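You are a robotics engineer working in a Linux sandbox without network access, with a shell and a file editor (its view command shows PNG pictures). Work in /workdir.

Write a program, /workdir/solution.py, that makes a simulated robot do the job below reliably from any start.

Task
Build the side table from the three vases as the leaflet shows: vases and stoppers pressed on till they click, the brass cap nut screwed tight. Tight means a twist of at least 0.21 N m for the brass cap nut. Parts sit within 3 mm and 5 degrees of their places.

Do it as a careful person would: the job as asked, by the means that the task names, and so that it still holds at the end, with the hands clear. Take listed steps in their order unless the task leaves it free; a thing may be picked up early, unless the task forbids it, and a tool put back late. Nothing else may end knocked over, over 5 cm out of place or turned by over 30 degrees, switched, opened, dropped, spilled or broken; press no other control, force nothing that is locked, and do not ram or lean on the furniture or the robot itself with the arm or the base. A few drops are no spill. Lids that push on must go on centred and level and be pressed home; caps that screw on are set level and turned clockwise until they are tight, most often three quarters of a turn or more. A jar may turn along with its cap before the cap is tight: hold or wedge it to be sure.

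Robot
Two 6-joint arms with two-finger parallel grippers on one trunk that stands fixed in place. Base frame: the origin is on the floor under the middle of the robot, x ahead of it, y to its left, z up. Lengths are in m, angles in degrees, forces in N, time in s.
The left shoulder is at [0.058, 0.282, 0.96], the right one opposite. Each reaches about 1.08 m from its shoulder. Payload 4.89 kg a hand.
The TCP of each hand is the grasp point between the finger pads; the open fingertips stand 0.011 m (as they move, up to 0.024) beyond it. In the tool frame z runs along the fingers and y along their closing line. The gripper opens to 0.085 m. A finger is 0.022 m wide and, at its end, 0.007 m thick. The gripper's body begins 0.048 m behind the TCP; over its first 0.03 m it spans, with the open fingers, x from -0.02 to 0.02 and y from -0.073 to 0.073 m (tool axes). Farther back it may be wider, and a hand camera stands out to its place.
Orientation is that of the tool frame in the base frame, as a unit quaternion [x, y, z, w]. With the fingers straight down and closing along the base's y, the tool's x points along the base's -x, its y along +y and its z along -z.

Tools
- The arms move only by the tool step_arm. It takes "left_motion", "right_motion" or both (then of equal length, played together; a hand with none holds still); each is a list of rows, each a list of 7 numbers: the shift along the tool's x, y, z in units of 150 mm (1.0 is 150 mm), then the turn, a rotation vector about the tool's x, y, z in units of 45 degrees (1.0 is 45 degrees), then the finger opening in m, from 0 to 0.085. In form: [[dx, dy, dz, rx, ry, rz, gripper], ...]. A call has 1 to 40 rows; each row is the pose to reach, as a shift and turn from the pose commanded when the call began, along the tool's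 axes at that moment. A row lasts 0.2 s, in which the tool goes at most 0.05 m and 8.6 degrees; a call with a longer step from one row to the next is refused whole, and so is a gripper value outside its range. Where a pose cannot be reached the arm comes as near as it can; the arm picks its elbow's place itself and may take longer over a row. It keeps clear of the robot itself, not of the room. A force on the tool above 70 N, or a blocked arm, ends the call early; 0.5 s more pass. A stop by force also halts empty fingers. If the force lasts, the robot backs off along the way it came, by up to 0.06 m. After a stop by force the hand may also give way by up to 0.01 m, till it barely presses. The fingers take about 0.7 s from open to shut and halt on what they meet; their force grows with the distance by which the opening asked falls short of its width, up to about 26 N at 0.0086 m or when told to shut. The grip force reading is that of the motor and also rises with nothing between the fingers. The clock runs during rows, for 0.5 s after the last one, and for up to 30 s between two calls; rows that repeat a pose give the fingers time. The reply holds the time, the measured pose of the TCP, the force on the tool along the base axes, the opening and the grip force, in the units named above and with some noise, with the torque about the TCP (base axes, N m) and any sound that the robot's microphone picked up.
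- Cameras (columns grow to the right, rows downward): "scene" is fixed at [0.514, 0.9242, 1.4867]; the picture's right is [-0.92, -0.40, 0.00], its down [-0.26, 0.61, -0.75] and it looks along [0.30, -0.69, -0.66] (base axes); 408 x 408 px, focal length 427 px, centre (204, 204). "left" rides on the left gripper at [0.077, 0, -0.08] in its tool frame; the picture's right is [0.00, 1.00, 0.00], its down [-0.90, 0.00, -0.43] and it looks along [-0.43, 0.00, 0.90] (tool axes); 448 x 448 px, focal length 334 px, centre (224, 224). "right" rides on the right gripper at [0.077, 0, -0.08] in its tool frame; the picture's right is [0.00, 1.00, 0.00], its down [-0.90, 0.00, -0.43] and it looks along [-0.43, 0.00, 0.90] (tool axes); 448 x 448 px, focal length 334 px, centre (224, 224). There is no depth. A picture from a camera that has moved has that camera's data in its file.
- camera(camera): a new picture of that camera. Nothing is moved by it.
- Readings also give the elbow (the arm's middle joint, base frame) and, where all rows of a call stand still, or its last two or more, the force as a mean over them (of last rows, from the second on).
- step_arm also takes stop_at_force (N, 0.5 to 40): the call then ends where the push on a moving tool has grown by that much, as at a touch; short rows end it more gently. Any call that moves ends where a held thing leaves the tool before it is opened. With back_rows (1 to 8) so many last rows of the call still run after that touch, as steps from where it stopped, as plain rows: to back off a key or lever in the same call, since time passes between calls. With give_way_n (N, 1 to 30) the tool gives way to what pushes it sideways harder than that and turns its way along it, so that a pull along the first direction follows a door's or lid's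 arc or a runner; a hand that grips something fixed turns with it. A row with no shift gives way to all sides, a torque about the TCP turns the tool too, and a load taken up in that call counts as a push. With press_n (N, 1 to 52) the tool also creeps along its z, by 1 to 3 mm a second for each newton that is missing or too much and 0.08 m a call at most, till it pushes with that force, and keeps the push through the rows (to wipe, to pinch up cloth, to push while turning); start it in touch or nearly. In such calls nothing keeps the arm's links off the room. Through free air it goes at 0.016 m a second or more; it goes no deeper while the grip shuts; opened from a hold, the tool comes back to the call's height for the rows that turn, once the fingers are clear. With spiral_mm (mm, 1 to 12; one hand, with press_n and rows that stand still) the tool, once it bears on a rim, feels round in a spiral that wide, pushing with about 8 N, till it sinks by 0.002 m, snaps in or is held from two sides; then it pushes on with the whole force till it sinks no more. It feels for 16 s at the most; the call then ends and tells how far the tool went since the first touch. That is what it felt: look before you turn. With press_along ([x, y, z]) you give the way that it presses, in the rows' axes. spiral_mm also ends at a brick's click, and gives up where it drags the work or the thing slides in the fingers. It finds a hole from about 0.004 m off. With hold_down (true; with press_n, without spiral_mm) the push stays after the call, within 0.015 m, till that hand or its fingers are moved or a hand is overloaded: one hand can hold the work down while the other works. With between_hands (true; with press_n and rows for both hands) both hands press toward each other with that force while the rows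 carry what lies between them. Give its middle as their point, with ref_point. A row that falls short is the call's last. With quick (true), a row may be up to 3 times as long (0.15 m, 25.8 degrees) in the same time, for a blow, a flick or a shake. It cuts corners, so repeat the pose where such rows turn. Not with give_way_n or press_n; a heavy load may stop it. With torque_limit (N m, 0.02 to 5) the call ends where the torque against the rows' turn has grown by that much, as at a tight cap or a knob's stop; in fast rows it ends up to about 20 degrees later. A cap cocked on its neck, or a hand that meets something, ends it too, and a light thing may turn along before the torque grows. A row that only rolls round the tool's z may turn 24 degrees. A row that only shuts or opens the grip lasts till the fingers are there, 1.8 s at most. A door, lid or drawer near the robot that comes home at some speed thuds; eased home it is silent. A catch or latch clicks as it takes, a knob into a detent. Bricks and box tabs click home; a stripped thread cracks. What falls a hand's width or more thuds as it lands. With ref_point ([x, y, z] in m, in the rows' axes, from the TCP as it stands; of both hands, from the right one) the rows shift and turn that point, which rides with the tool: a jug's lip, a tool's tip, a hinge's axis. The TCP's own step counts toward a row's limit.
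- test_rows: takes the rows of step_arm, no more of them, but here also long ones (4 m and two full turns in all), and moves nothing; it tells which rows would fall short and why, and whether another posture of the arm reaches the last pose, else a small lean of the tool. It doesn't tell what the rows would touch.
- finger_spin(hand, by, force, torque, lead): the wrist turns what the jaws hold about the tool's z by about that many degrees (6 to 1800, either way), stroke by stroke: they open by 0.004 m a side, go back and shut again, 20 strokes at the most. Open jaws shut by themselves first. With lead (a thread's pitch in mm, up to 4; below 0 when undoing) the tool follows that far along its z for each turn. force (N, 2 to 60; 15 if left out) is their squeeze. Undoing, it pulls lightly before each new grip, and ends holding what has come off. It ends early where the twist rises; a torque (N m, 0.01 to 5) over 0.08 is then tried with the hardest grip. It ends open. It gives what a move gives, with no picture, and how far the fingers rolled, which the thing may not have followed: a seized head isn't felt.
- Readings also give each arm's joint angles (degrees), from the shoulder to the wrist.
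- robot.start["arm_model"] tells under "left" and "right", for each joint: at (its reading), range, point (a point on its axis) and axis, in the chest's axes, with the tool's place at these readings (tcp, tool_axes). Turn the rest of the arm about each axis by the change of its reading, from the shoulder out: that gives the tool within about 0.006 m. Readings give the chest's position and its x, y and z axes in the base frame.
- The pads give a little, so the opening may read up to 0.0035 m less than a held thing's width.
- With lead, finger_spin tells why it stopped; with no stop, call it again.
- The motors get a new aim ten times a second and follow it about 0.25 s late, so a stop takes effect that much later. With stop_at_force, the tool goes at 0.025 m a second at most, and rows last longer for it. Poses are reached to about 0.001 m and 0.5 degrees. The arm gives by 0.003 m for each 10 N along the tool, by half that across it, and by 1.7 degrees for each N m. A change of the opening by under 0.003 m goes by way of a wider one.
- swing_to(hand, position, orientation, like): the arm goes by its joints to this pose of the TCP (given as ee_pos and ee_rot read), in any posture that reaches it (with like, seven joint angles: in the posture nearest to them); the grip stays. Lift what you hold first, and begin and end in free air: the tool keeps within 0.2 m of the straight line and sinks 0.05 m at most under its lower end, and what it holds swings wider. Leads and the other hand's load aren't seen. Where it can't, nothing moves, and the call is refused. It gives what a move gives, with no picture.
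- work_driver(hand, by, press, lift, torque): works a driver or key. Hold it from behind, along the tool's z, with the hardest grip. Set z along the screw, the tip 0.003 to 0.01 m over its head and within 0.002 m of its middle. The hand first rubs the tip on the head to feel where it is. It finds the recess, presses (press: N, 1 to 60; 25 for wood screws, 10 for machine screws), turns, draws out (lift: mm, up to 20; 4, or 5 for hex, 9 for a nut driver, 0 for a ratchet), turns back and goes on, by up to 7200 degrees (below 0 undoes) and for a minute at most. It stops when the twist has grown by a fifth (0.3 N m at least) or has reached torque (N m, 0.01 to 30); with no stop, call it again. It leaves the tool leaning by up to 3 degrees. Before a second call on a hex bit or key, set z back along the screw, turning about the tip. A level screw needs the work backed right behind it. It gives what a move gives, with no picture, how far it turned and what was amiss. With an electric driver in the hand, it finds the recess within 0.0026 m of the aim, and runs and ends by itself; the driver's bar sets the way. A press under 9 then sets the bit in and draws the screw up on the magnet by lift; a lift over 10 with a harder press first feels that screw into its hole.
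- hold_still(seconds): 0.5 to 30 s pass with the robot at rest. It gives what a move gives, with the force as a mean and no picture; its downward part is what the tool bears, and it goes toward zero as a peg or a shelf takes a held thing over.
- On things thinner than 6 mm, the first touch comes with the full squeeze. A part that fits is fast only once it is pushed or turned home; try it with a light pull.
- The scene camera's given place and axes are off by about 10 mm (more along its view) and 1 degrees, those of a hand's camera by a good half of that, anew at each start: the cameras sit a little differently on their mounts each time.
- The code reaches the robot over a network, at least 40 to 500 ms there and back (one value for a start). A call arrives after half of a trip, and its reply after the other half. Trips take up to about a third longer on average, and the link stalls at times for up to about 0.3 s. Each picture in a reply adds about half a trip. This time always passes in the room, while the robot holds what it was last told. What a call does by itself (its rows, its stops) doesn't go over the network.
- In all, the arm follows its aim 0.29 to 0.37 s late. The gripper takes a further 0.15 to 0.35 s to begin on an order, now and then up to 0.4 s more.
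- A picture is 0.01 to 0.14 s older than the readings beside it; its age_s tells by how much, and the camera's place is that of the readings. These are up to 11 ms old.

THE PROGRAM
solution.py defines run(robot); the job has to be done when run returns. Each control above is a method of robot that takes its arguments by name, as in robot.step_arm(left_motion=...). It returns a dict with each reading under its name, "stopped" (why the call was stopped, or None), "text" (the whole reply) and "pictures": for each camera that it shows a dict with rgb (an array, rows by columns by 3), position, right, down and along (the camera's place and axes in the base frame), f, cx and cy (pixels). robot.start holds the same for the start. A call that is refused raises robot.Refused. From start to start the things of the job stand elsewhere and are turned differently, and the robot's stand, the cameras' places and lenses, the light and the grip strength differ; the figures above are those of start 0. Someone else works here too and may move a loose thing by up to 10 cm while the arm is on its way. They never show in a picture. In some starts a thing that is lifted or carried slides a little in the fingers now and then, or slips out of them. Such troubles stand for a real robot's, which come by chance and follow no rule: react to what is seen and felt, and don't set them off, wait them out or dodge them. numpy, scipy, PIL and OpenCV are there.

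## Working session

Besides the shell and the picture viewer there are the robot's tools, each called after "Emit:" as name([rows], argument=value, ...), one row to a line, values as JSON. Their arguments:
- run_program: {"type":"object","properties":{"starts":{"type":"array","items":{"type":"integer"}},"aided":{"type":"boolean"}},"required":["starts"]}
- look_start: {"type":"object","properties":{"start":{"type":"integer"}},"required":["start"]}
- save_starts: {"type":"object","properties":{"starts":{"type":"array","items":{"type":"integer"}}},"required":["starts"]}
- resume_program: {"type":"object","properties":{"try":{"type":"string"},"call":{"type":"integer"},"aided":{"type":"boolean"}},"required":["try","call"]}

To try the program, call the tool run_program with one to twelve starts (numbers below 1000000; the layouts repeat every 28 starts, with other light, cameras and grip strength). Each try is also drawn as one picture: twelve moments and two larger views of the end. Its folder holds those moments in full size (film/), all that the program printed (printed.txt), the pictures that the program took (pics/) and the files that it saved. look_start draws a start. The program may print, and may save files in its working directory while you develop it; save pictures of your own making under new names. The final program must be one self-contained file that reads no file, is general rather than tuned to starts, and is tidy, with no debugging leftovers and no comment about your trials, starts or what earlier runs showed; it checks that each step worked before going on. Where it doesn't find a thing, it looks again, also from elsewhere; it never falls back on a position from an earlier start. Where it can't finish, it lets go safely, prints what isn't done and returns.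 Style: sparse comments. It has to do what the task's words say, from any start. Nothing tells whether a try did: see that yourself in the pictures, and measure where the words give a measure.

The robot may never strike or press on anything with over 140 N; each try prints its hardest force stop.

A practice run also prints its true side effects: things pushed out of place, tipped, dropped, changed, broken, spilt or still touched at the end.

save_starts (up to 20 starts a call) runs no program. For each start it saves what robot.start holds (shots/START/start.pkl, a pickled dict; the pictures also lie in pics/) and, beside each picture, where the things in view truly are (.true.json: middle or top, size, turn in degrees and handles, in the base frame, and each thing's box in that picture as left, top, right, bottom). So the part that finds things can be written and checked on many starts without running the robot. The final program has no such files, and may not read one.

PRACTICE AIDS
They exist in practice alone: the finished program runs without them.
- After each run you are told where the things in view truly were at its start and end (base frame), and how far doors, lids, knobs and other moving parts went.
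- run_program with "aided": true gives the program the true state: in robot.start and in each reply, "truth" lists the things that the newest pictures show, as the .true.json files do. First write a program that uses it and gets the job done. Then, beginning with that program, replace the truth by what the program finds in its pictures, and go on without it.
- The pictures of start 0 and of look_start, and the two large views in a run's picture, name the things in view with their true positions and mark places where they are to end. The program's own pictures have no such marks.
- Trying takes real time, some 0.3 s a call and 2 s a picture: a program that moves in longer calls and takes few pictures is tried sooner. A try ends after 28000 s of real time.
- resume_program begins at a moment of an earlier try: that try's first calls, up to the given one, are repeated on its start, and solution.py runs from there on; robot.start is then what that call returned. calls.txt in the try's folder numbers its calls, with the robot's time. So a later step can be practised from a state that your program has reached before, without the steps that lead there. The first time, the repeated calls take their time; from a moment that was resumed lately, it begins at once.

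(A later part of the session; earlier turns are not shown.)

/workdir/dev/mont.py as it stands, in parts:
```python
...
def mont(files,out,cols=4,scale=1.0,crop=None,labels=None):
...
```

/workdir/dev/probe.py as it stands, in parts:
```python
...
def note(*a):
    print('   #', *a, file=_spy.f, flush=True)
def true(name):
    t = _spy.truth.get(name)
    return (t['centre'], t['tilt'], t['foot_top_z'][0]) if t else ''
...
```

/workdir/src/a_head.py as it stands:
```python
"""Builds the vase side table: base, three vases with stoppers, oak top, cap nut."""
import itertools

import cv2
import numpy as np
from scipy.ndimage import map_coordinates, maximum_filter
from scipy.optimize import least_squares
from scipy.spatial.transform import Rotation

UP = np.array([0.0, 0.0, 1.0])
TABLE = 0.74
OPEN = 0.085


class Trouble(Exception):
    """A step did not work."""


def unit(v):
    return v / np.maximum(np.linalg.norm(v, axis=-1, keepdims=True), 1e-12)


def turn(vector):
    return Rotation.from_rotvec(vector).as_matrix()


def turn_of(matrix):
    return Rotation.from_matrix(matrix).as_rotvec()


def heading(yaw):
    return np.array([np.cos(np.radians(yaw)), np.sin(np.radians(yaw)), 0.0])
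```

```bash
cd /workdir && cat dev/base.py && cat dev/rect.py dev/mont.py dev/last.sh && ls dev src runs runs/014_start0
```

```text
import numpy as np, pickle, time
from scipy.spatial.transform import Rotation as Rot, Slerp
np.set_printoptions(suppress=True,precision=4)
DOWN = Rot.from_quat([0,1,0,0])
def down(yaw=0, pitch=0):
    return Rot.from_euler('z',yaw,degrees=True)*Rot.from_euler('y',-pitch,degrees=True)*DOWN
class Arm:
    def __init__(s, robot, side):
        s.robot=robot; s.side=side; s.r=robot.start; s.grip=0.085
    @property
    def p(s): return np.array(s.r[s.side+'_ee_pos'])
    @property
    def R(s): return Rot.from_quat(s.r[s.side+'_ee_rot'])
    def log(s,tag=''):
        r=s.r;d=s.side
        print(tag,d[0],r['clock'],r[d+'_ee_pos'],np.round((s.R*DOWN.inv()).as_euler('xyz',degrees=True),2),'F',r[d+'_force'],'T',r[d+'_torque'],'w',r[d+'_grip_width'],r[d+'_gripper_force'],(r['stopped'] or '')[:17],{k:v for k,v in r.items() if not k.startswith(('left_','right_','chest')) and 'joints allow' not in k and not k.startswith('stopped') and k not in('text','pictures','truth','clock','stopped','arm_model')})
    def rows(s,rows,**kw):
        s.r=s.robot.step_arm(**{s.side+'_motion':[[float(x) for x in r] for r in rows]},**kw); s.log(); return s.r
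    def move(s,p=None,R=None,grip=None,step=0.04,**kw):
        p0,R0=s.p,s.R
        p=p0 if p is None else np.array(p); R=R0 if R is None else R
        if grip is not None: s.grip=grip
        d=R0.inv().apply(p-p0); w=(R0.inv()*R).as_rotvec(degrees=True)
        n=int(max(1,np.ceil(np.linalg.norm(d)/step),np.ceil(np.linalg.norm(w)/8)))
        n=min(n,40)
        return s.rows([[*(d*k/n/0.15),*(w*k/n/45),s.grip] for k in range(1,n+1)],**kw)
    def hand(s,g):
        s.grip=g
        return s.rows([[0,0,0,0,0,0,g]]*2)
    def shot(s,name=None,cam=None):
        cam=cam or s.side
        r=s.robot.camera(camera=cam)
        if name: pickle.dump(r,open(name+'.pkl','wb'))
        return r
    def look(s,target,dist,yaw=0,pitch=0):
        R=down(yaw,pitch)
        cam=np.array(target)-dist*R.apply([-0.43,0,0.9])
        s.move(cam-R.apply([0.077,0,-0.08]),R)
def pose(yaw,tilt,flip=True):
    R=down(yaw,tilt)
    return R*Rot.from_euler('z',180,degrees=True) if flip else R
def ik(side,p,R,br=1):
    M=R.as_matrix(); x,z=M[:,0].copy(),M[:,2].copy(); p=np.array(p,float)
    if side=='left':
        for v in (x,z,p): v[1]*=-1
    W=p-0.242*z-[0.06,-0.42,0.96]
    q1=np.arctan2(W[1],W[0])-np.arcsin(0.134/np.hypot(*W[:2]))
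    er=np.array([np.cos(q1),np.sin(q1),0]); el=np.array([-np.sin(q1),np.cos(q1),0])
    a=np.cross(z,el); a/=br*np.linalg.norm(a)
    P=W-0.1*a; r,h=P@er,P[2]; d=np.hypot(r,h)
    c=(d*d-.425**2-.392**2)/(2*.425*.392)
    q3=np.arccos(np.clip(c,-1,1)); q2=np.arctan2(r,h)-np.arctan2(.392*np.sin(q3),.425+.392*np.cos(q3))
    q4=q2+q3+np.arctan2(a[2],a@er); q5=br*np.arccos(z@el)
    q6=np.arctan2(np.cross(-a,x)@z,-a@x)
    return np.round(np.degrees([q1,q2,0,q3,q4,q5,q6]),1),round(0.817-d,4)
def radial(side,p):
    s=1 if side=='right' else -1
    d=np.array([p[0]-0.06,s*p[1]+0.42])
    return s*np.degrees(np.arctan2(d[1],d[0])-np.arcsin(0.134/np.linalg.norm(d)))
def swing(A,p,R,br=1):
    q,m=ik(A.side,p,R,br); print('ik',q,m)
    A.r=A.robot.swing_to(hand=A.side,position=[float(v) for v in p],orientation=[float(v) for v in R.as_quat()],like=[float(v) for v in q]); A.log('swing'); print(A.r[A.side+'_joint angles'])
def truth(r,*names):
    for t in r['truth']:
        if t['name'] in names: print('   TRUE',t['name'],t['centre'],'yaw',t['yaw'],'tilt',t['tilt'],t['foot_top_z'])
Z=np.array([0,0,1.])

def pickplace(A,robot,name,src,dst,hg,tilt=45,off=(0,0),enter=0.018,psi=-15,back=0.0,L=None):
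    Rg=pose(radial(A.side,src)+psi,tilt); Rt=pose(radial(A.side,dst)+psi,tilt)
    g=np.array(src)+hg*Z-Rg.apply([0,0,back]); t=np.array(dst)+hg*Z-Rt.apply([0,0,back])+[*off,0]
    h=max(t[2]+0.05,0.74+0.15+hg)
    print('=====',name,g,t,ik(A.side,g,Rg),ik(A.side,[t[0],t[1],h],Rt))
    A.move([g[0],g[1],max(A.p[2],0.95)],Rg,grip=0.085)
    A.move(g+0.06*Z,Rg)
    c=[x for x in A.shot()['truth'] if x['name']==name][0]['centre']; g[:2]+=np.array(c[:2])-src[:2]
    A.move(g+0.04*Z,Rg); A.move(g,Rg,step=0.015); A.hand(0)
    assert A.r[A.side+'_grip_width']>0.02
    A.move([g[0],g[1],h],Rg,step=0.025)
    A.r=robot.hold_still(seconds=1.5); A.log('weight')
    A.move([t[0],t[1],h],Rt,step=0.025)
    A.move(t+(enter+0.006)*Z,Rt,step=0.02)
    truth(A.shot(name[:3]+name[-3:]+'0'),name)
    A.move(t-0.012*Z,Rt,step=0.002,stop_at_force=5)
    truth(A.r,name)
    d=A.R.inv().apply(-Z)*0.003/0.15
    for k in range(12):
        if 'heard' in A.r: break
        A.rows([[*d,0,0,0,0]]*4)
    truth(A.shot(name[:3]+name[-3:]+'1'),name)
    assert 'heard' in A.r
    A.hand(0.085)
    A.move(A.p+0.06*Z,Rt)
    truth(A.shot(name[:3]+name[-3:]+'2'),name)

def rim(yaw,tilt): return down(yaw,tilt)*Rot.from_euler('z',90,degrees=True)
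import pickle,numpy as np,cv2,sys
from PIL import Image
def proj(p,X):
    d=X-p['position']; z=d@p['along']
    return np.stack([p['cx']+p['f']*(d@p['right'])/z-0.5,p['cy']+p['f']*(d@p['down'])/z-0.5],-1)
def rect(p,c,w,h,s):
    c=np.array(c); v=c-p['position']; v[2]=0; v/=np.linalg.norm(v); u=np.array([v[1],-v[0],0])
    a=np.arange(-w*s,w*s)/s/1000; b=np.arange(h*s,-10*s,-1)/s/1000
    X=c+a[None,:,None]*u+b[:,None,None]*np.array([0,0,1.])
    uv=proj(p,X).astype(np.float32)
    im=cv2.remap(p['rgb'],uv[...,0],uv[...,1],cv2.INTER_CUBIC)
    im=np.clip(im*1.5,0,255).astype(np.uint8)
    for k in range(0,2*w,10): im[::4,k*s]=(255,0,0) if k==w else (255,255,255)
    for k in range(0,h+10,10): im[k*s,::4]=(255,0,0) if k==h else (255,255,255)
    return im
if __name__=='__main__':
    L=lambda n: pickle.load(open(f'runs/003_start1/{n}.pkl','rb'))['pictures']['right']
    a=rect(L('brass_cap_nut_side'),[0.735,-0.115,0.74],50,110,7)
    b=rect(L('white_stopper_side'),[0.633,-0.267,0.74],40,50,7)
    c=rect(L('brass_cap_nut_side'),[0.73,-0.231,0.74],40,50,7)
    Image.fromarray(np.hstack([a,np.vstack([b,c])])).save('view/a.png')
import sys
from PIL import Image, ImageDraw
def mont(files,out,cols=4,scale=1.0,crop=None,labels=None):
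    ims=[Image.open(f).convert('RGB') if isinstance(f,str) else Image.fromarray(f) for f in files]
    if crop: ims=[i.crop(crop) for i in ims]
    ims=[i.resize((int(i.width*scale),int(i.height*scale)),Image.BICUBIC) for i in ims]
    w=max(i.width for i in ims);h=max(i.height for i in ims)
    rows=(len(ims)+cols-1)//cols
    M=Image.new('RGB',(w*cols,h*rows))
    for k,i in enumerate(ims):
        M.paste(i,((k%cols)*w,(k//cols)*h))
        l=labels[k] if labels else (files[k][-28:] if isinstance(files[k],str) else str(k))
        ImageDraw.Draw(M).text(((k%cols)*w+3,(k//cols)*h+3),l,fill=(255,255,0))
    M.save(out)
if __name__=='__main__':
    mont(sys.argv[4:],sys.argv[1],int(sys.argv[2]),float(sys.argv[3]))
cd /workdir; date; d=$(ls -d runs/* | tail -1); grep -v '^\(left_\|right_\|chest\)' $d/printed.txt | cut -c1-${1:-260}
dev:
base.py
last.sh
mont.py
probe.py
rect.py

runs:
003_start1
004_start1
005_start1
006_start1
007_start1
008_start1
009_start1
010_start1
011_start1
014_start0

runs/014_start0:
calls.txt
film
film.png
log.txt
pics
printed.txt
shot000.pkl
shot002.pkl
shot004.pkl
shot007.pkl
shot009.pkl
shot011.pkl
shot013.pkl
shot016.pkl
shot018.pkl
shot020.pkl
shot022.pkl
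solution.py

src:
a_head.py
```

```bash
cd /workdir && ls runs/014_start0/pics | head -40 && python3 dev/mont.py view/a.png 4 0.9 $(ls runs/014_start0/pics/*.png | head -12) && cat runs/014_start0/log.txt | cut -c1-220 | head -50
```

```text
000_left.json
000_left.png
000_right.json
000_right.png
000_scene.json
000_scene.png
002_left.json
002_left.png
004_right.json
004_right.png
008_right.json
008_right.png
011_right.json
011_right.png
013_right.json
013_right.png
015_right.json
015_right.png
019_left.json
019_left.png
022_left.json
022_left.png
024_left.json
024_left.png
026_left.json
026_left.png
0 0.0 start {} [0.5441, -0.1349, 1.0527] F [-0.4, -0.4, 0.0] T [0.02, 0.02, -0.02] w 0.0852  
1 1.9 step_arm {'left_motion': 6} [0.6598, 0.3594, 1.1991] F [0.0, 0.0, 1.0] T [0.02, -0.02, 0.0] w 0.0853  
2 1.9 camera {'camera': 'left'} [0.6598, 0.3594, 1.1991] F [0.0, 0.0, 1.0] T [0.02, -0.02, 0.0] w 0.0853  {'taken': ''}
3 4.0 step_arm {'right_motion': 7} [0.6798, -0.0998, 1.1995] F [0.0, 0.4, -0.2] T [0.01, 0.0, -0.01] w 0.0852  
4 4.0 camera {'camera': 'right'} [0.6798, -0.0998, 1.1995] F [0.0, 0.4, -0.2] T [0.01, 0.0, -0.01] w 0.0852  {'taken': ''}
5 6.5 step_arm {'left_motion': 8} [0.5, 0.5501, 1.1508] F [-0.3, -0.1, 0.8] T [0.01, -0.01, -0.01] w 0.0853  
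6 10.3 step_arm {'right_motion': 15} [0.7403, 0.0321, 1.0565] F [0.3, 0.8, -0.2] T [0.0, 0.0, -0.02] w 0.0852  
7 10.3 camera {'camera': 'right'} [0.7403, 0.0321, 1.0565] F [0.3, 0.8, -0.2] T [0.0, 0.0, -0.02] w 0.0852  {'taken': ''}
   # [25.4, 41.2, 0.0, 48.8, 99.0, 94.1, -64.6]
8 14.8 step_arm {'right_motion': 19} [0.7046, 0.0973, 1.0753] F [0.2, -0.3, -1.0] T [-0.02, -0.01, -0.04] w 0.0852  
9 14.8 camera {'camera': 'right'} [0.7046, 0.0973, 1.0753] F [0.2, -0.3, -1.0] T [-0.02, -0.01, -0.04] w 0.0852  {'taken': ''}
   # [37.5, 35.4, 0.0, 72.5, 144.6, 118.7, -147.5]
10 17.2 step_arm {'right_motion': 8} [0.7642, 0.2777, 0.8782] F [-0.7, 0.1, -0.7] T [-0.02, -0.01, 0.02] w 0.0852  
11 17.2 camera {'camera': 'right'} [0.7642, 0.2777, 0.8782] F [-0.7, 0.1, -0.7] T [-0.02, -0.01, 0.02] w 0.0852  {'taken': ''}
   # [43.0, 70.8, 0.0, 35.8, 145.0, 115.5, -151.0]
12 19.8 step_arm {'right_motion': 10} [0.6564, 0.1271, 0.9221] F [0.1, 1.4, -0.6] T [0.0, 0.02, -0.01] w 0.0852  {'right hand out of reach, approached as far as the arm can': "row 9 (row 9: the arm would meet the robot's
13 19.8 camera {'camera': 'right'} [0.6564, 0.1271, 0.9221] F [0.1, 1.4, -0.6] T [0.0, 0.02, -0.01] w 0.0852  {'taken': ''}
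   # [47.4, 55.3, 0.0, 76.3, 177.7, 147.1, -127.2]
14 20.7 step_arm {'right_motion': 16} [0.6567, 0.1262, 0.922] F [-0.3, 0.2, -0.5] T [0.0, 0.0, -0.01] w 0.0852  {'right hand out of reach, approached as far as the arm can': "row 1 (row 1: the arm would meet the robot's 
15 24.4 step_arm {'left_motion': 15} [0.7466, 0.4512, 1.0215] F [0.4, 0.2, 0.5] T [0.03, 0.0, -0.01] w 0.0853  
16 24.4 camera {'camera': 'left'} [0.7466, 0.4512, 1.0215] F [0.4, 0.2, 0.5] T [0.03, 0.0, -0.01] w 0.0853  {'taken': ''}
   # [-14.8, 21.7, 0.0, 84.9, 116.2, 87.5, -104.6]
17 29.2 step_arm {'left_motion': 20} [0.7169, 0.3597, 1.0459] F [-0.2, 0.1, 0.2] T [0.0, 0.0, 0.0] w 0.0853  
18 29.2 camera {'camera': 'left'} [0.7169, 0.3597, 1.0459] F [-0.2, 0.1, 0.2] T [0.0, 0.0, 0.0] w 0.0853  {'taken': ''}
   # [-5.0, 12.1, 0.0, 113.4, 170.1, 93.9, -175.3]
19 30.9 step_arm {'left_motion': 6} [0.7626, 0.2782, 0.8889] F [-0.3, 0.3, -0.4] T [-0.01, -0.03, 0.02] w 0.0853  {'left hand out of reach, approached as far as the arm can': 'row 5 (row 5: the arm would meet the other a
20 30.9 camera {'camera': 'left'} [0.7626, 0.2782, 0.8889] F [-0.3, 0.3, -0.4] T [-0.01, -0.03, 0.02] w 0.0853  {'taken': ''}
   # [4.0, 35.0, 0.0, 109.2, 188.4, 100.0, -169.9]
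21 32.3 step_arm {'left_motion': 18} [0.7565, 0.3029, 0.8907] F [-0.7, -0.4, -0.2] T [-0.02, 0.01, 0.0] w 0.0853  {'left hand out of reach, approached as far as the arm can': 'row 3 (row 3: joint 6 at its end (1 is at th
22 32.3 camera {'camera': 'left'} [0.7565, 0.3029, 0.8907] F [-0.7, -0.4, -0.2] T [-0.02, 0.01, 0.0] w 0.0853  {'taken': ''}
   # [-1.4, 34.8, 0.0, 114.1, 198.1, 89.9, -175.1]
```

View /workdir/view/a.png

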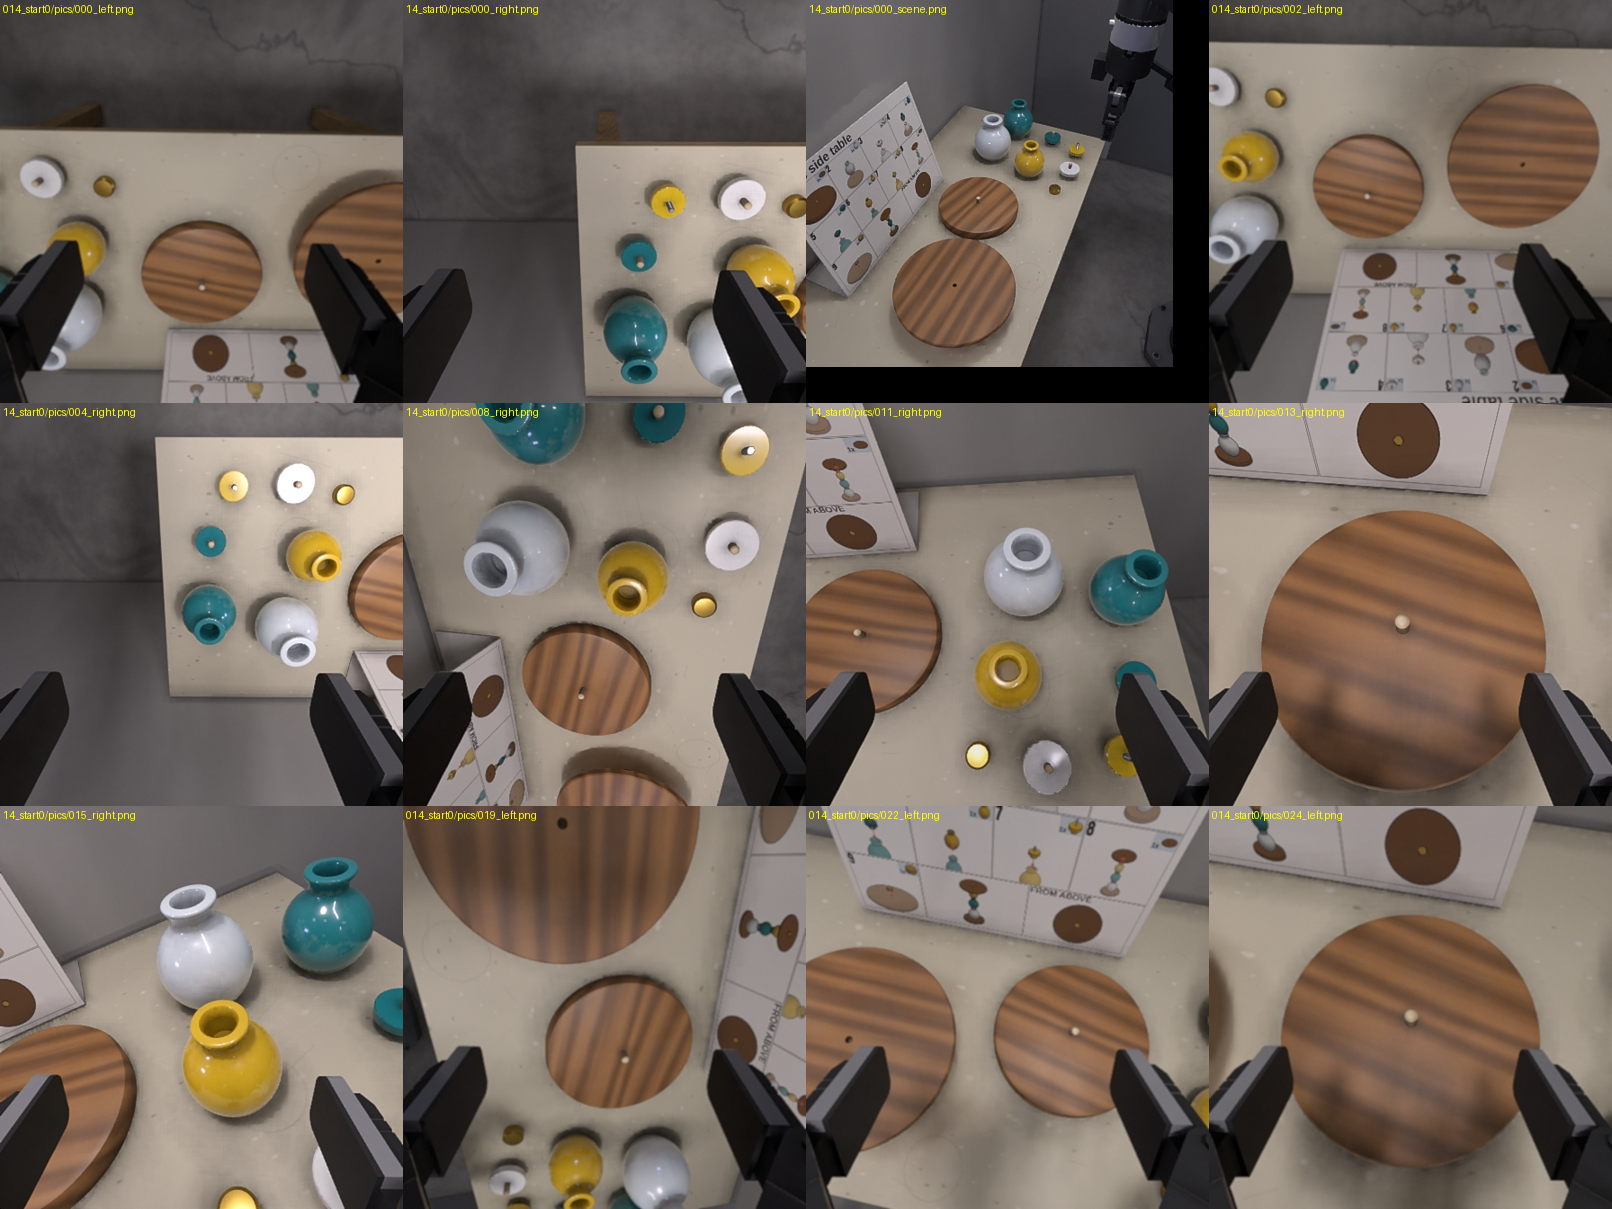

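```bash
cd /workdir && cat > dev/layouts.py <<'E'
import json,glob,pickle,numpy as np
def layout(s):
    T={}
    for f in glob.glob(f'/workdir/shots/{s}/pics/*.true.json'):
        d=json.load(open(f))
        for t in (d if isinstance(d,list) else d.get('things',d.get('truth'))): T[t['name']]=t
    return T
if __name__=='__main__':
    import cv2
    M=np.full((4*330,7*280,3),255,np.uint8)
    col={'white':(150,150,150),'teal':(0,150,150),'yellow':(220,180,0),'brass':(255,0,0),'round':(140,80,20),'oak':(140,80,20)}
    names=set()
    for s in range(28):
        T=layout(s); names|=set(T)
        ox,oy=(s%7)*280,(s//7)*330
        P=lambda x,y:(int(ox+(x-0.4)*290),int(oy+(0.72-y)*290))
        cv2.putText(M,str(s),(ox+5,oy+15),0,0.5,(0,0,0))
        cv2.rectangle(M,(ox,oy),(ox+279,oy+329),(0,0,0))
        for x in (0.6,0.8,1.0): cv2.line(M,P(x,0.7),P(x,-0.4),(230,230,230))
        for y in (-.2,0,.2,.4): cv2.line(M,P(.4,y),P(1.3,y),(230,230,230) if y else (180,180,255))
        for n,t in T.items():
            c=[v for k,v in col.items() if k in n.split()]
            if 'leaflet' in n:
                b=cv2.boxPoints(((0,0),(t['size'][0],t['size'][1]),t['yaw']))+t['centre'][:2]
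                cv2.polylines(M,[np.array([P(*p) for p in b])],True,(0,0,255)); continue
            cv2.circle(M,P(*t['centre'][:2]),int(t['size'][0]/2*290),c[0] if c else (255,0,255),2 if 'vase' in n else 1)
    cv2.imwrite('view/a.png',M[...,::-1]); print(names); print(layout(0)['white vase']); print([t for n,t in layout(0).items() if 'leaflet' in n])
E
python3 dev/layouts.py
```

```text
{'yellow stopper', 'brass cap nut', 'yellow vase', 'oak table top', 'round table base', 'white stopper', 'teal stopper', 'white vase', 'leaflet', 'teal vase', 'gold bezel'}
{'name': 'white vase', 'centre': [0.882, 0.056, 0.806], 'size': [0.11, 0.11, 0.132], 'yaw': -89.0, 'tilt': 0, 'foot_top_z': [0.74, 0.872], 'box': [47, 316, 113, 411]}
[]
```

View /workdir/view/a.png

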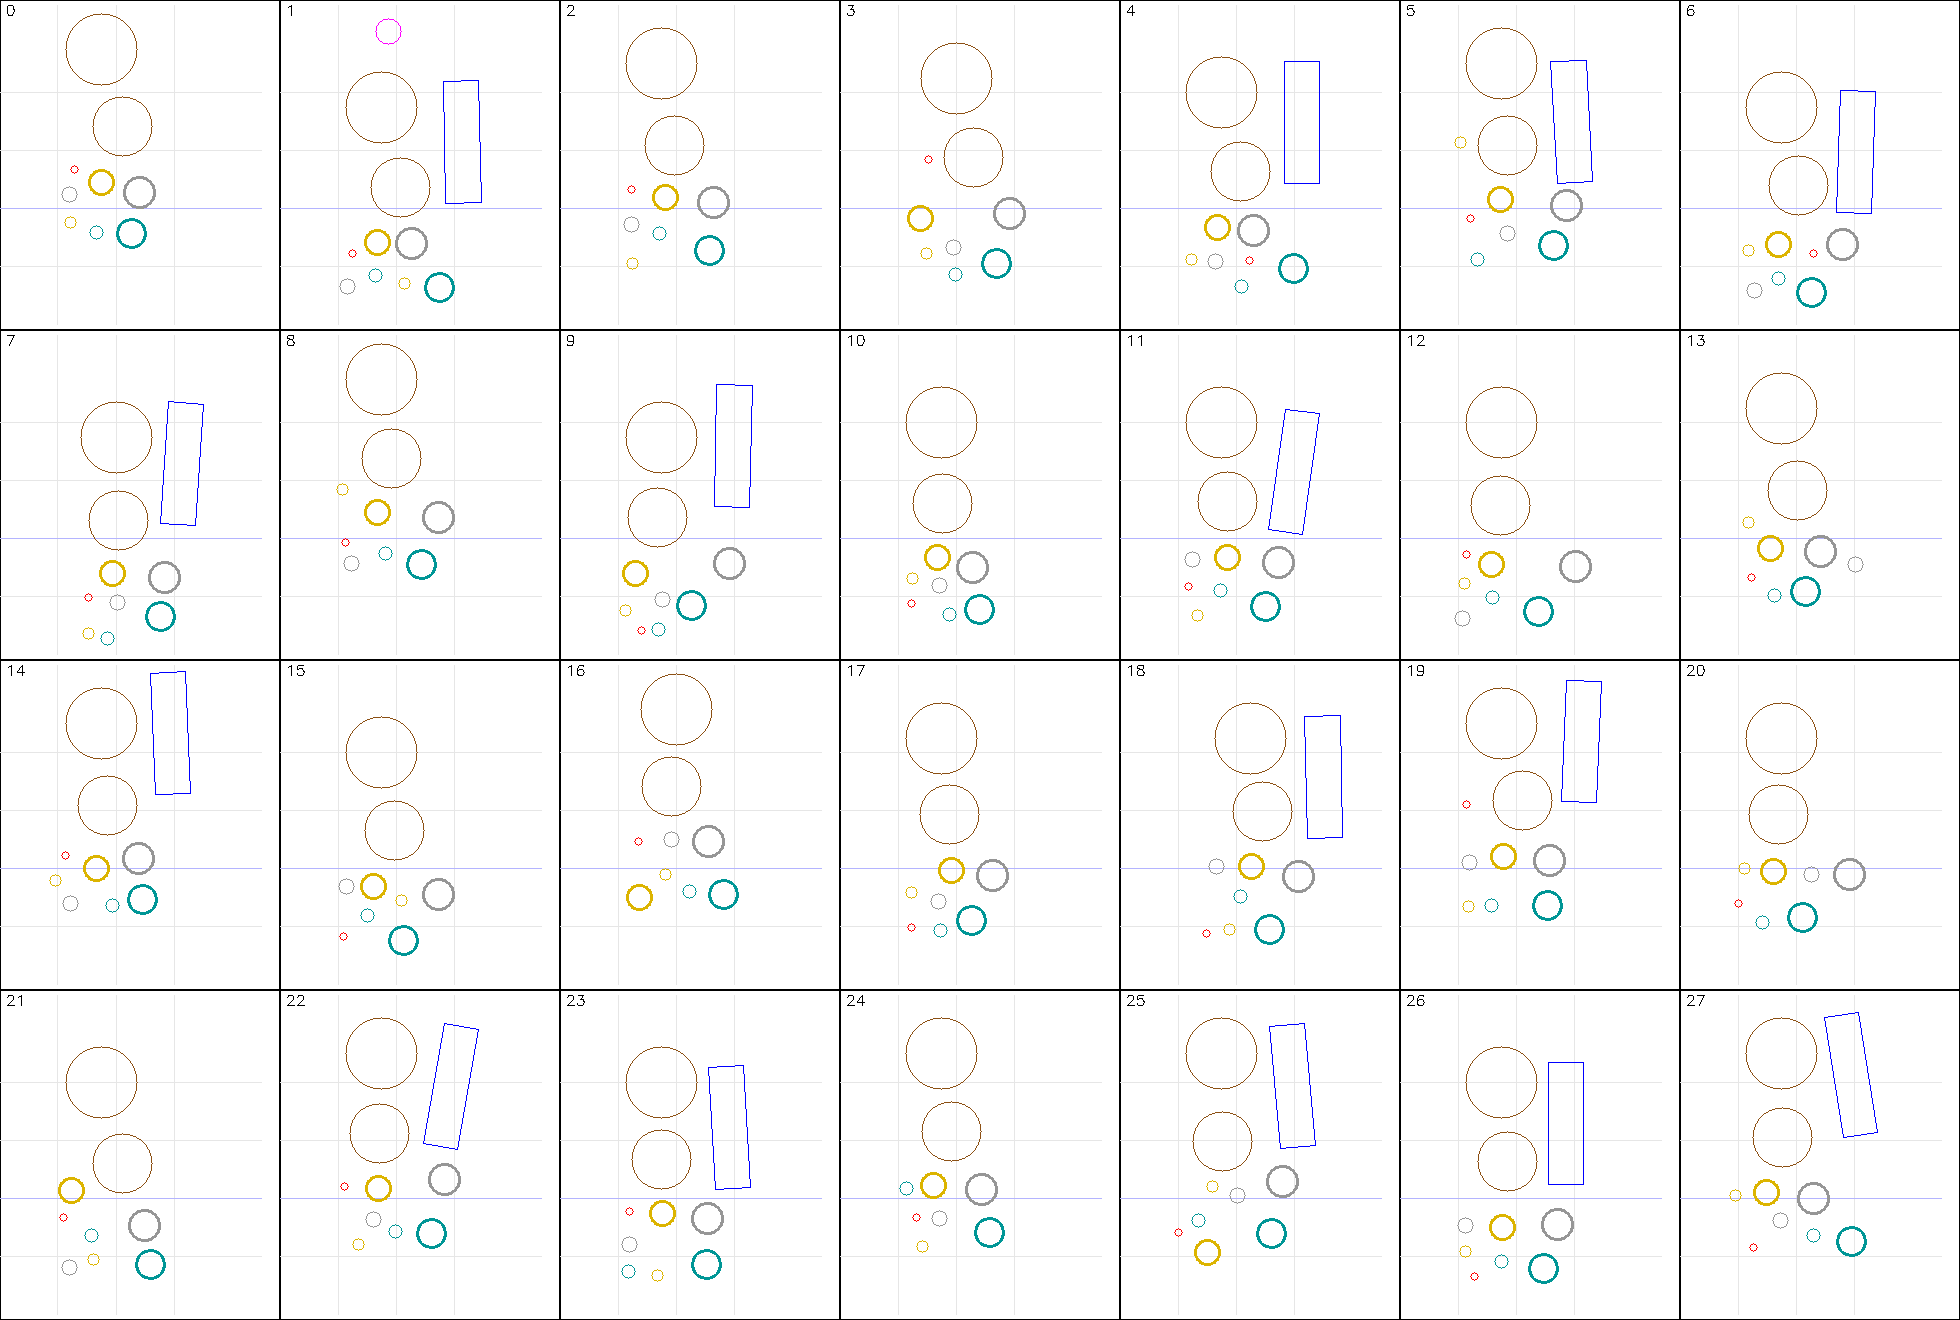

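```bash
cd /workdir && ls runs/00[4-9]_start1/*.pkl runs/01[01]_start1/*.pkl | sed 's/runs.//;s/_start1//' | tr '\n' ' ' && cat > /tmp/m.py <<'E'
import sys,pickle,glob; sys.path.insert(0,'dev')
from mont import mont
fs=sorted(glob.glob('runs/00[5-6]_start1/*0.pkl'))[:6]+sorted(glob.glob('runs/0*_start1/n[0-4].pkl'))[:4]+sorted(glob.glob('runs/0*_start1/r[5].pkl'))[:1]+sorted(glob.glob('runs/0*_start1/t[3].pkl'))[:1]
mont([list(pickle.load(open(f,'rb'))['pictures'].values())[0]['rgb'] for f in fs],'view/a.png',4,0.9,labels=fs)
E
python3 /tmp/m.py
```

```text
004/a0.pkl 004/a1.pkl 004/a2.pkl 004/a3.pkl 004/a4.pkl 004/a5.pkl 004/a6.pkl 004/a7.pkl 004/l5.pkl 004/l6.pkl 004/l7.pkl 005/teaase0.pkl 005/teaase1.pkl 005/teaase2.pkl 005/teaper0.pkl 005/teaper1.pkl 005/teaper2.pkl 005/whiper0.pkl 005/whiper1.pkl 005/whiper2.pkl 005/yelase0.pkl 005/yelase1.pkl 005/yelase2.pkl 005/yelper0.pkl 005/yelper1.pkl 005/yelper2.pkl 007/teaase0.pkl 007/teaase1.pkl 007/teaase2.pkl 007/teaper0.pkl 007/teaper1.pkl 007/teaper2.pkl 007/yelase0.pkl 007/yelase1.pkl 008/stud.pkl 008/t0.pkl 008/t1.pkl 008/t2.pkl 008/t3.pkl 008/t4.pkl 008/yelper0.pkl 008/yelper1.pkl 008/yelper2.pkl 009/n0.pkl 009/n1.pkl 009/n2.pkl 009/n3.pkl 009/r5.pkl 009/r6.pkl 009/r7.pkl 009/t5.pkl 009/t6.pkl 010/n3.pkl 010/n4.pkl 011/n3.pkl 011/n4.pkl 
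```

View /workdir/view/a.png

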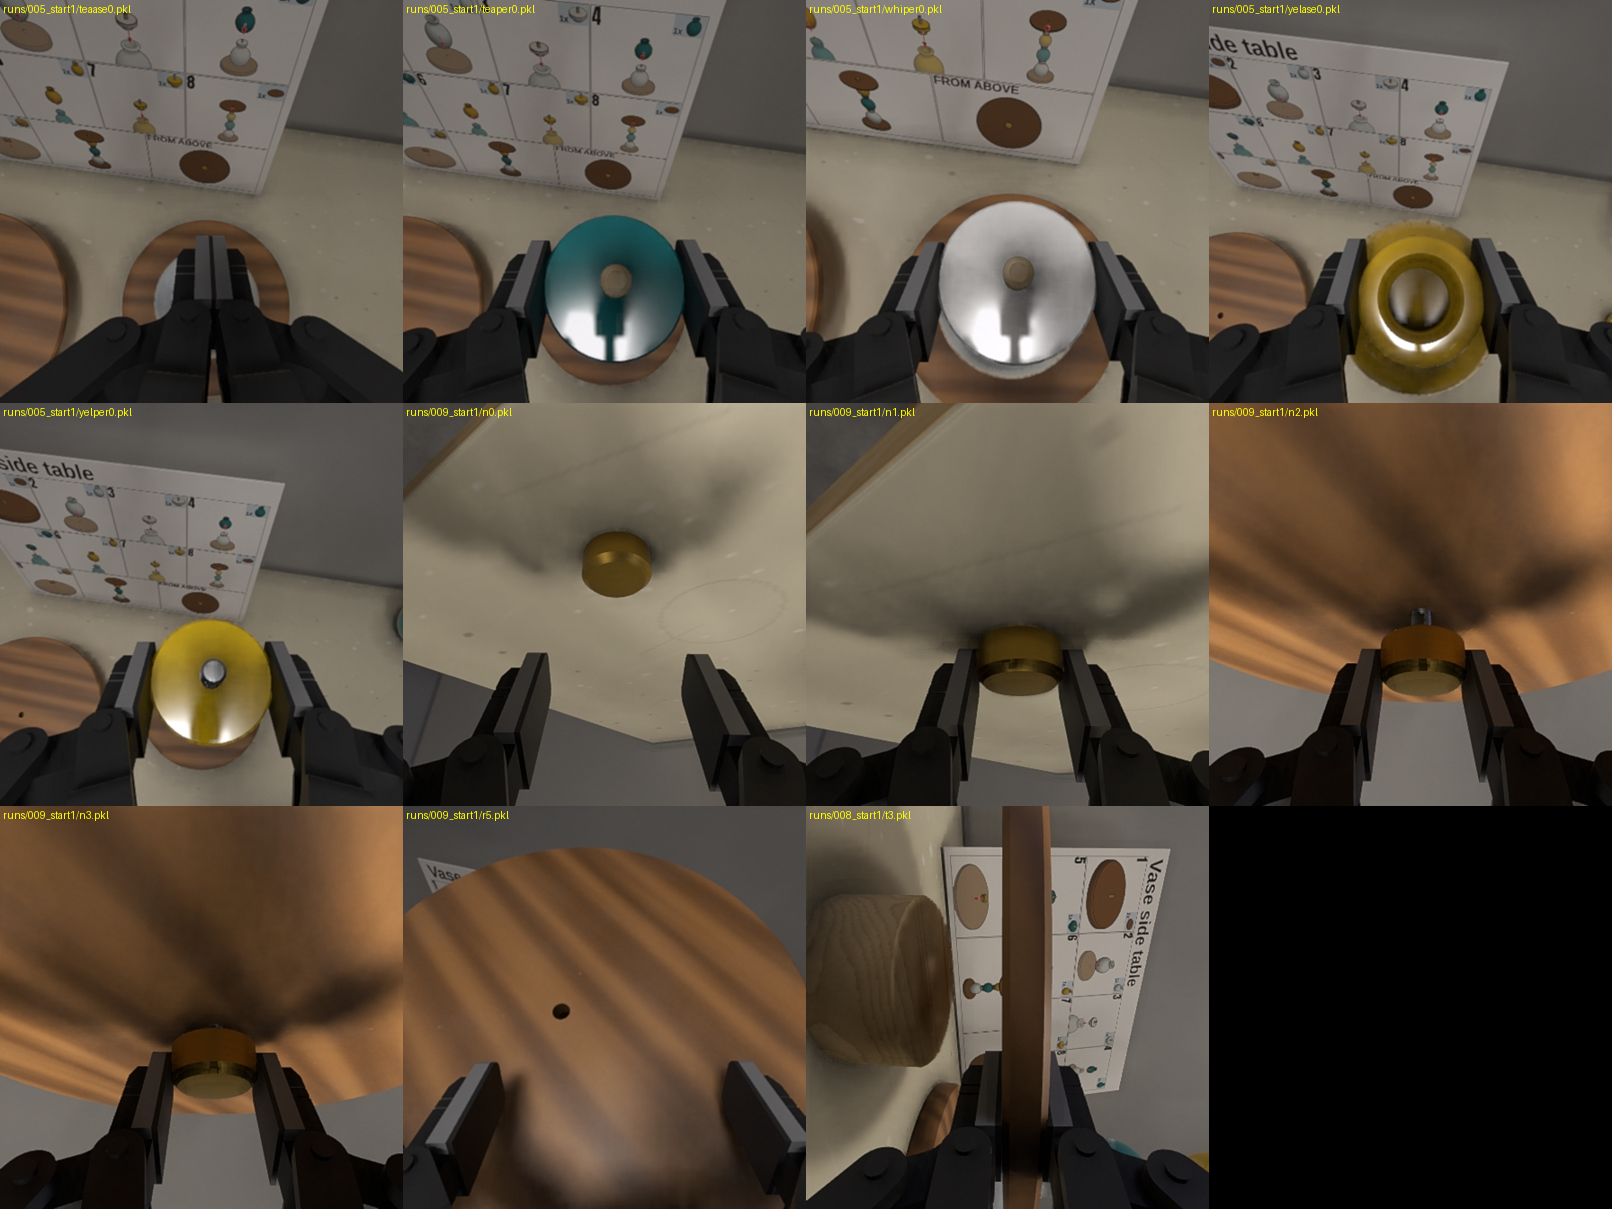

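```bash
cd /workdir && cat > src/b_arm.py <<'E'
def frame(pose):
    """Tool axes of poses given as x, y, z, yaw, tilt from straight down, roll."""
    angles = np.asarray(pose, float)[..., 3:] * [1, -1, 1] + [0, 180, 0]
    return Rotation.from_euler("ZYZ", angles, degrees=True).as_matrix()


def sampled(waypoints, step, angle=7.5):
    """Poses along the waypoints, the first one left out."""
    path = []
    for a, b in zip(waypoints, waypoints[1:]):
        axes = frame(np.linspace(a, b, 13))
        sweep = 12 * np.linalg.norm(turn_of(axes[1:] @ axes[:-1].transpose(0, 2, 1)), axis=1).max()
        count = int(max(np.linalg.norm(np.subtract(b, a)[:3]) / step, np.degrees(sweep) / angle)) + 1
        path.append(np.linspace(a, b, count + 1)[1:])
    return np.concatenate(path)


def shifted(pose, shift):
    return np.r_[pose[:3] + shift, pose[3:]]


class Rig:
    """The robot with its newest readings and the sounds it has picked up."""

    def __init__(self, robot):
        self.robot = robot
        self.readings = dict(robot.start)
        self.sounds = ""

    def call(self, tool, **arguments):
        try:
            reply = getattr(self.robot, tool)(**arguments)
        except self.robot.Refused as refusal:
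            raise Trouble(f"{tool} was refused: {refusal}") from refusal
        self.readings.update(reply)
        self.sounds += str(reply.get("heard", ""))
        return reply


class Arm:
    LOW = np.array([-165, -90, 10, -60, -165, -172])
    HIGH = np.array([165, 108, 160, 268, 165, 172])

    def __init__(self, rig, side):
        self.rig, self.side = rig, side
        self.sign = 1 if side == "left" else -1
        self.angles = np.zeros(3)
        self.opening = OPEN
        self.mount = np.zeros(6)

    def read(self, name):
        return np.array(self.rig.readings[f"{self.side}_{name}"], float)

    @property
    def place(self):
        return self.read("ee_pos")

    @property
    def axes(self):
        return Rotation.from_quat(self.read("ee_rot")).as_matrix()

    @property
    def pose(self):
        return np.r_[self.place, self.angles]

    @property
    def width(self):
        return float(self.read("grip_width"))

    @property
    def wrist(self):
        return 1 if self.read("joint angles")[5] > 0 else -1

    def bearing(self, point):
        """The yaw of the arm's plane when it reaches for a point."""
        x, y = point[0] - 0.06, 0.42 - self.sign * point[1]
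        return -self.sign * np.degrees(np.arctan2(y, x) - np.arcsin(0.134 / np.hypot(x, y)))

    def solve(self, poses, wrist=1):
        """Joint angles, spare reach and points along wrist and forearm for each pose."""
        mirror = np.array([1, -self.sign, 1])
        shoulder = np.array([0.06, -0.42, 0.96])
        axes = frame(poses)
        x, z = axes[:, :, 0] * mirror, axes[:, :, 2] * mirror
        outer = poses[:, :3] * mirror - 0.242 * z - shoulder
        q1 = np.arctan2(outer[:, 1], outer[:, 0]) - np.arcsin(0.134 / np.hypot(*outer.T[:2]).clip(0.135))
        ahead = np.column_stack([np.cos(q1), np.sin(q1), 0 * q1])
        inward = np.cross(UP, ahead)
        link = wrist * unit(np.cross(z, inward))
        inner = outer - 0.1 * link
        span = np.hypot(dot(inner, ahead), inner[:, 2])
        q3 = np.arccos(np.clip((span**2 - 0.425**2 - 0.392**2) / (2 * 0.425 * 0.392), -1, 1))
        q2 = np.arctan2(dot(inner, ahead), inner[:, 2]) - np.arctan2(0.392 * np.sin(q3), 0.425 + 0.392 * np.cos(q3))
        q4 = q2 + q3 + np.arctan2(link[:, 2], dot(link, ahead))
        q5 = wrist * np.arccos(dot(z, inward).clip(-1, 1))
        q6 = np.arctan2(dot(np.cross(x, link), z), -dot(link, x))
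        joints = np.degrees([q1, q2, q3, q4, q5, q6]).T
        if wrist > 0:
            wound = self.sign * (poses[:, 3] - poses[:, 5]) + joints[:, 0]
            joints[:, 5] += 360 * np.round((wound - joints[:, 5]) / 360)
        elbow = 0.425 * (np.sin(q2)[:, None] * ahead + np.cos(q2)[:, None] * UP)
        end = inner - 0.127 * inward
        points = [outer, (outer + inner) / 2, inner, (inner + end) / 2, *np.linspace(end, elbow, 7)[:4]]
        return joints, 0.817 - span, (np.stack(points, 1) + shoulder) * mirror

    def follow(self, path, settle=1, **options):
        """Plays the poses; tells why it stopped, or None."""
        for poses in np.array_split(path, (len(path) - 1) // 36 + 1):
            poses = np.r_[poses, poses[-1:].repeat(settle, 0)]
            if np.linalg.norm(turn_of(self.axes.T @ frame(poses[0]))) > np.radians(8.4):
                poses = np.r_[[self.pose], poses]
            shifts = (poses[:, :3] - self.place) @ self.axes
            turns = np.degrees(turn_of(self.axes.T @ frame(poses)))
            reply = self.play(np.c_[shifts / 0.15, turns / 45], **options)
            misses = np.c_[poses[:, :3] - self.place, 0.3 * turn_of(self.axes.T @ frame(poses))]
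            self.angles = poses[np.linalg.norm(misses, axis=1).argmin(), 3:]
            if any("out of reach" in key for key in reply):
                raise Trouble(f"the {self.side} arm fell short")
            if reply["stopped"]:
                return reply["stopped"]
        return None

    def play(self, rows, **options):
        motion = [[*map(float, row), float(self.opening)] for row in rows]
        return self.rig.call("step_arm", **{f"{self.side}_motion": motion}, **options)

    def go(self, *waypoints, step=0.04, **options):
        return self.follow(sampled([self.pose, *waypoints], step), **options)

    def grip(self, opening):
        self.opening = opening
        self.play(np.zeros((2, 6)))

    def swing(self, pose, wrist):
        joints = self.solve(pose[None], wrist)[0][0]
        self.rig.call("swing_to", hand=self.side, position=pose[:3].tolist(), like=np.insert(joints, 2, 0).tolist(),
                      orientation=Rotation.from_matrix(frame(pose)).as_quat().tolist())
        self.angles = pose[3:]
        if self.wrist != wrist or np.linalg.norm(self.place - pose[:3]) > 0.02:
            raise Trouble(f"the {self.side} arm did not swing over")


E
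cat >> src/a_head.py <<'E'
def dot(a, b):
    return (a * b).sum(-1)


E
cat > dev/survey.py <<'E'
def lookpose(t,dist,yaw,tilt,roll):
    R=frame([0,0,0,yaw,tilt,roll])
    return np.r_[np.array(t)-R@(np.array([0.077,0,-0.08])+dist*np.array([-0.43,0,0.9])),yaw,tilt,roll]
def run(robot):
    T={t['name']:np.array(t['centre']) for t in robot.start['truth']}
    rig=Rig(robot); L,R=Arm(rig,'left'),Arm(rig,'right')
    def look(A,t,dist,psi,tilt,roll):
        A.go(lookpose(t,dist,A.bearing(t)+psi,tilt,roll)); robot.camera(camera=A.side); note(A.read('joint angles'),A.solve(A.pose[None])[0].round(1))
    b=T['round table base']
    L.go([0.66,0.36,1.2,0,0,0]); robot.camera(camera='left')
    R.go([0.68,-0.1,1.2,0,0,0]); robot.camera(camera='right')
    look(L,b+[-0.03,0.1,0],0.38,0,10,90)
    look(L,b+[0.03,0.1,0],0.42,15,45,180)
    look(L,b+[0.02,0,0],0.27,15,45,180)
    L.go([0.5,0.58,1.15,25,45,180])
    c=b+[-0.03,-0.25,0]
    look(R,c,0.42,0,10,-90)
    look(R,c+[0.06,0,0],0.45,-15,45,-180)
    look(R,T['white vase'] if 'white vase' in T else c,0.28,-15,45,-180)
    look(R,c+[0.06,0,0.05],0.42,-15,80,-180)
E
cat > dev/build.sh <<'E'
#!/bin/bash
# build.sh [dev]  -> solution.py
cd /workdir; cat src/*.py > solution.py; [ "$1" = dev ] && cat dev/probe.py >> solution.py; python3 -m py_compile solution.py; wc -l solution.py
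E
chmod +x dev/build.sh; cat src/a_head.py src/b_arm.py dev/survey.py dev/probe.py > solution.py; python3 -m py_compile solution.py
```

```text
(no output)
```

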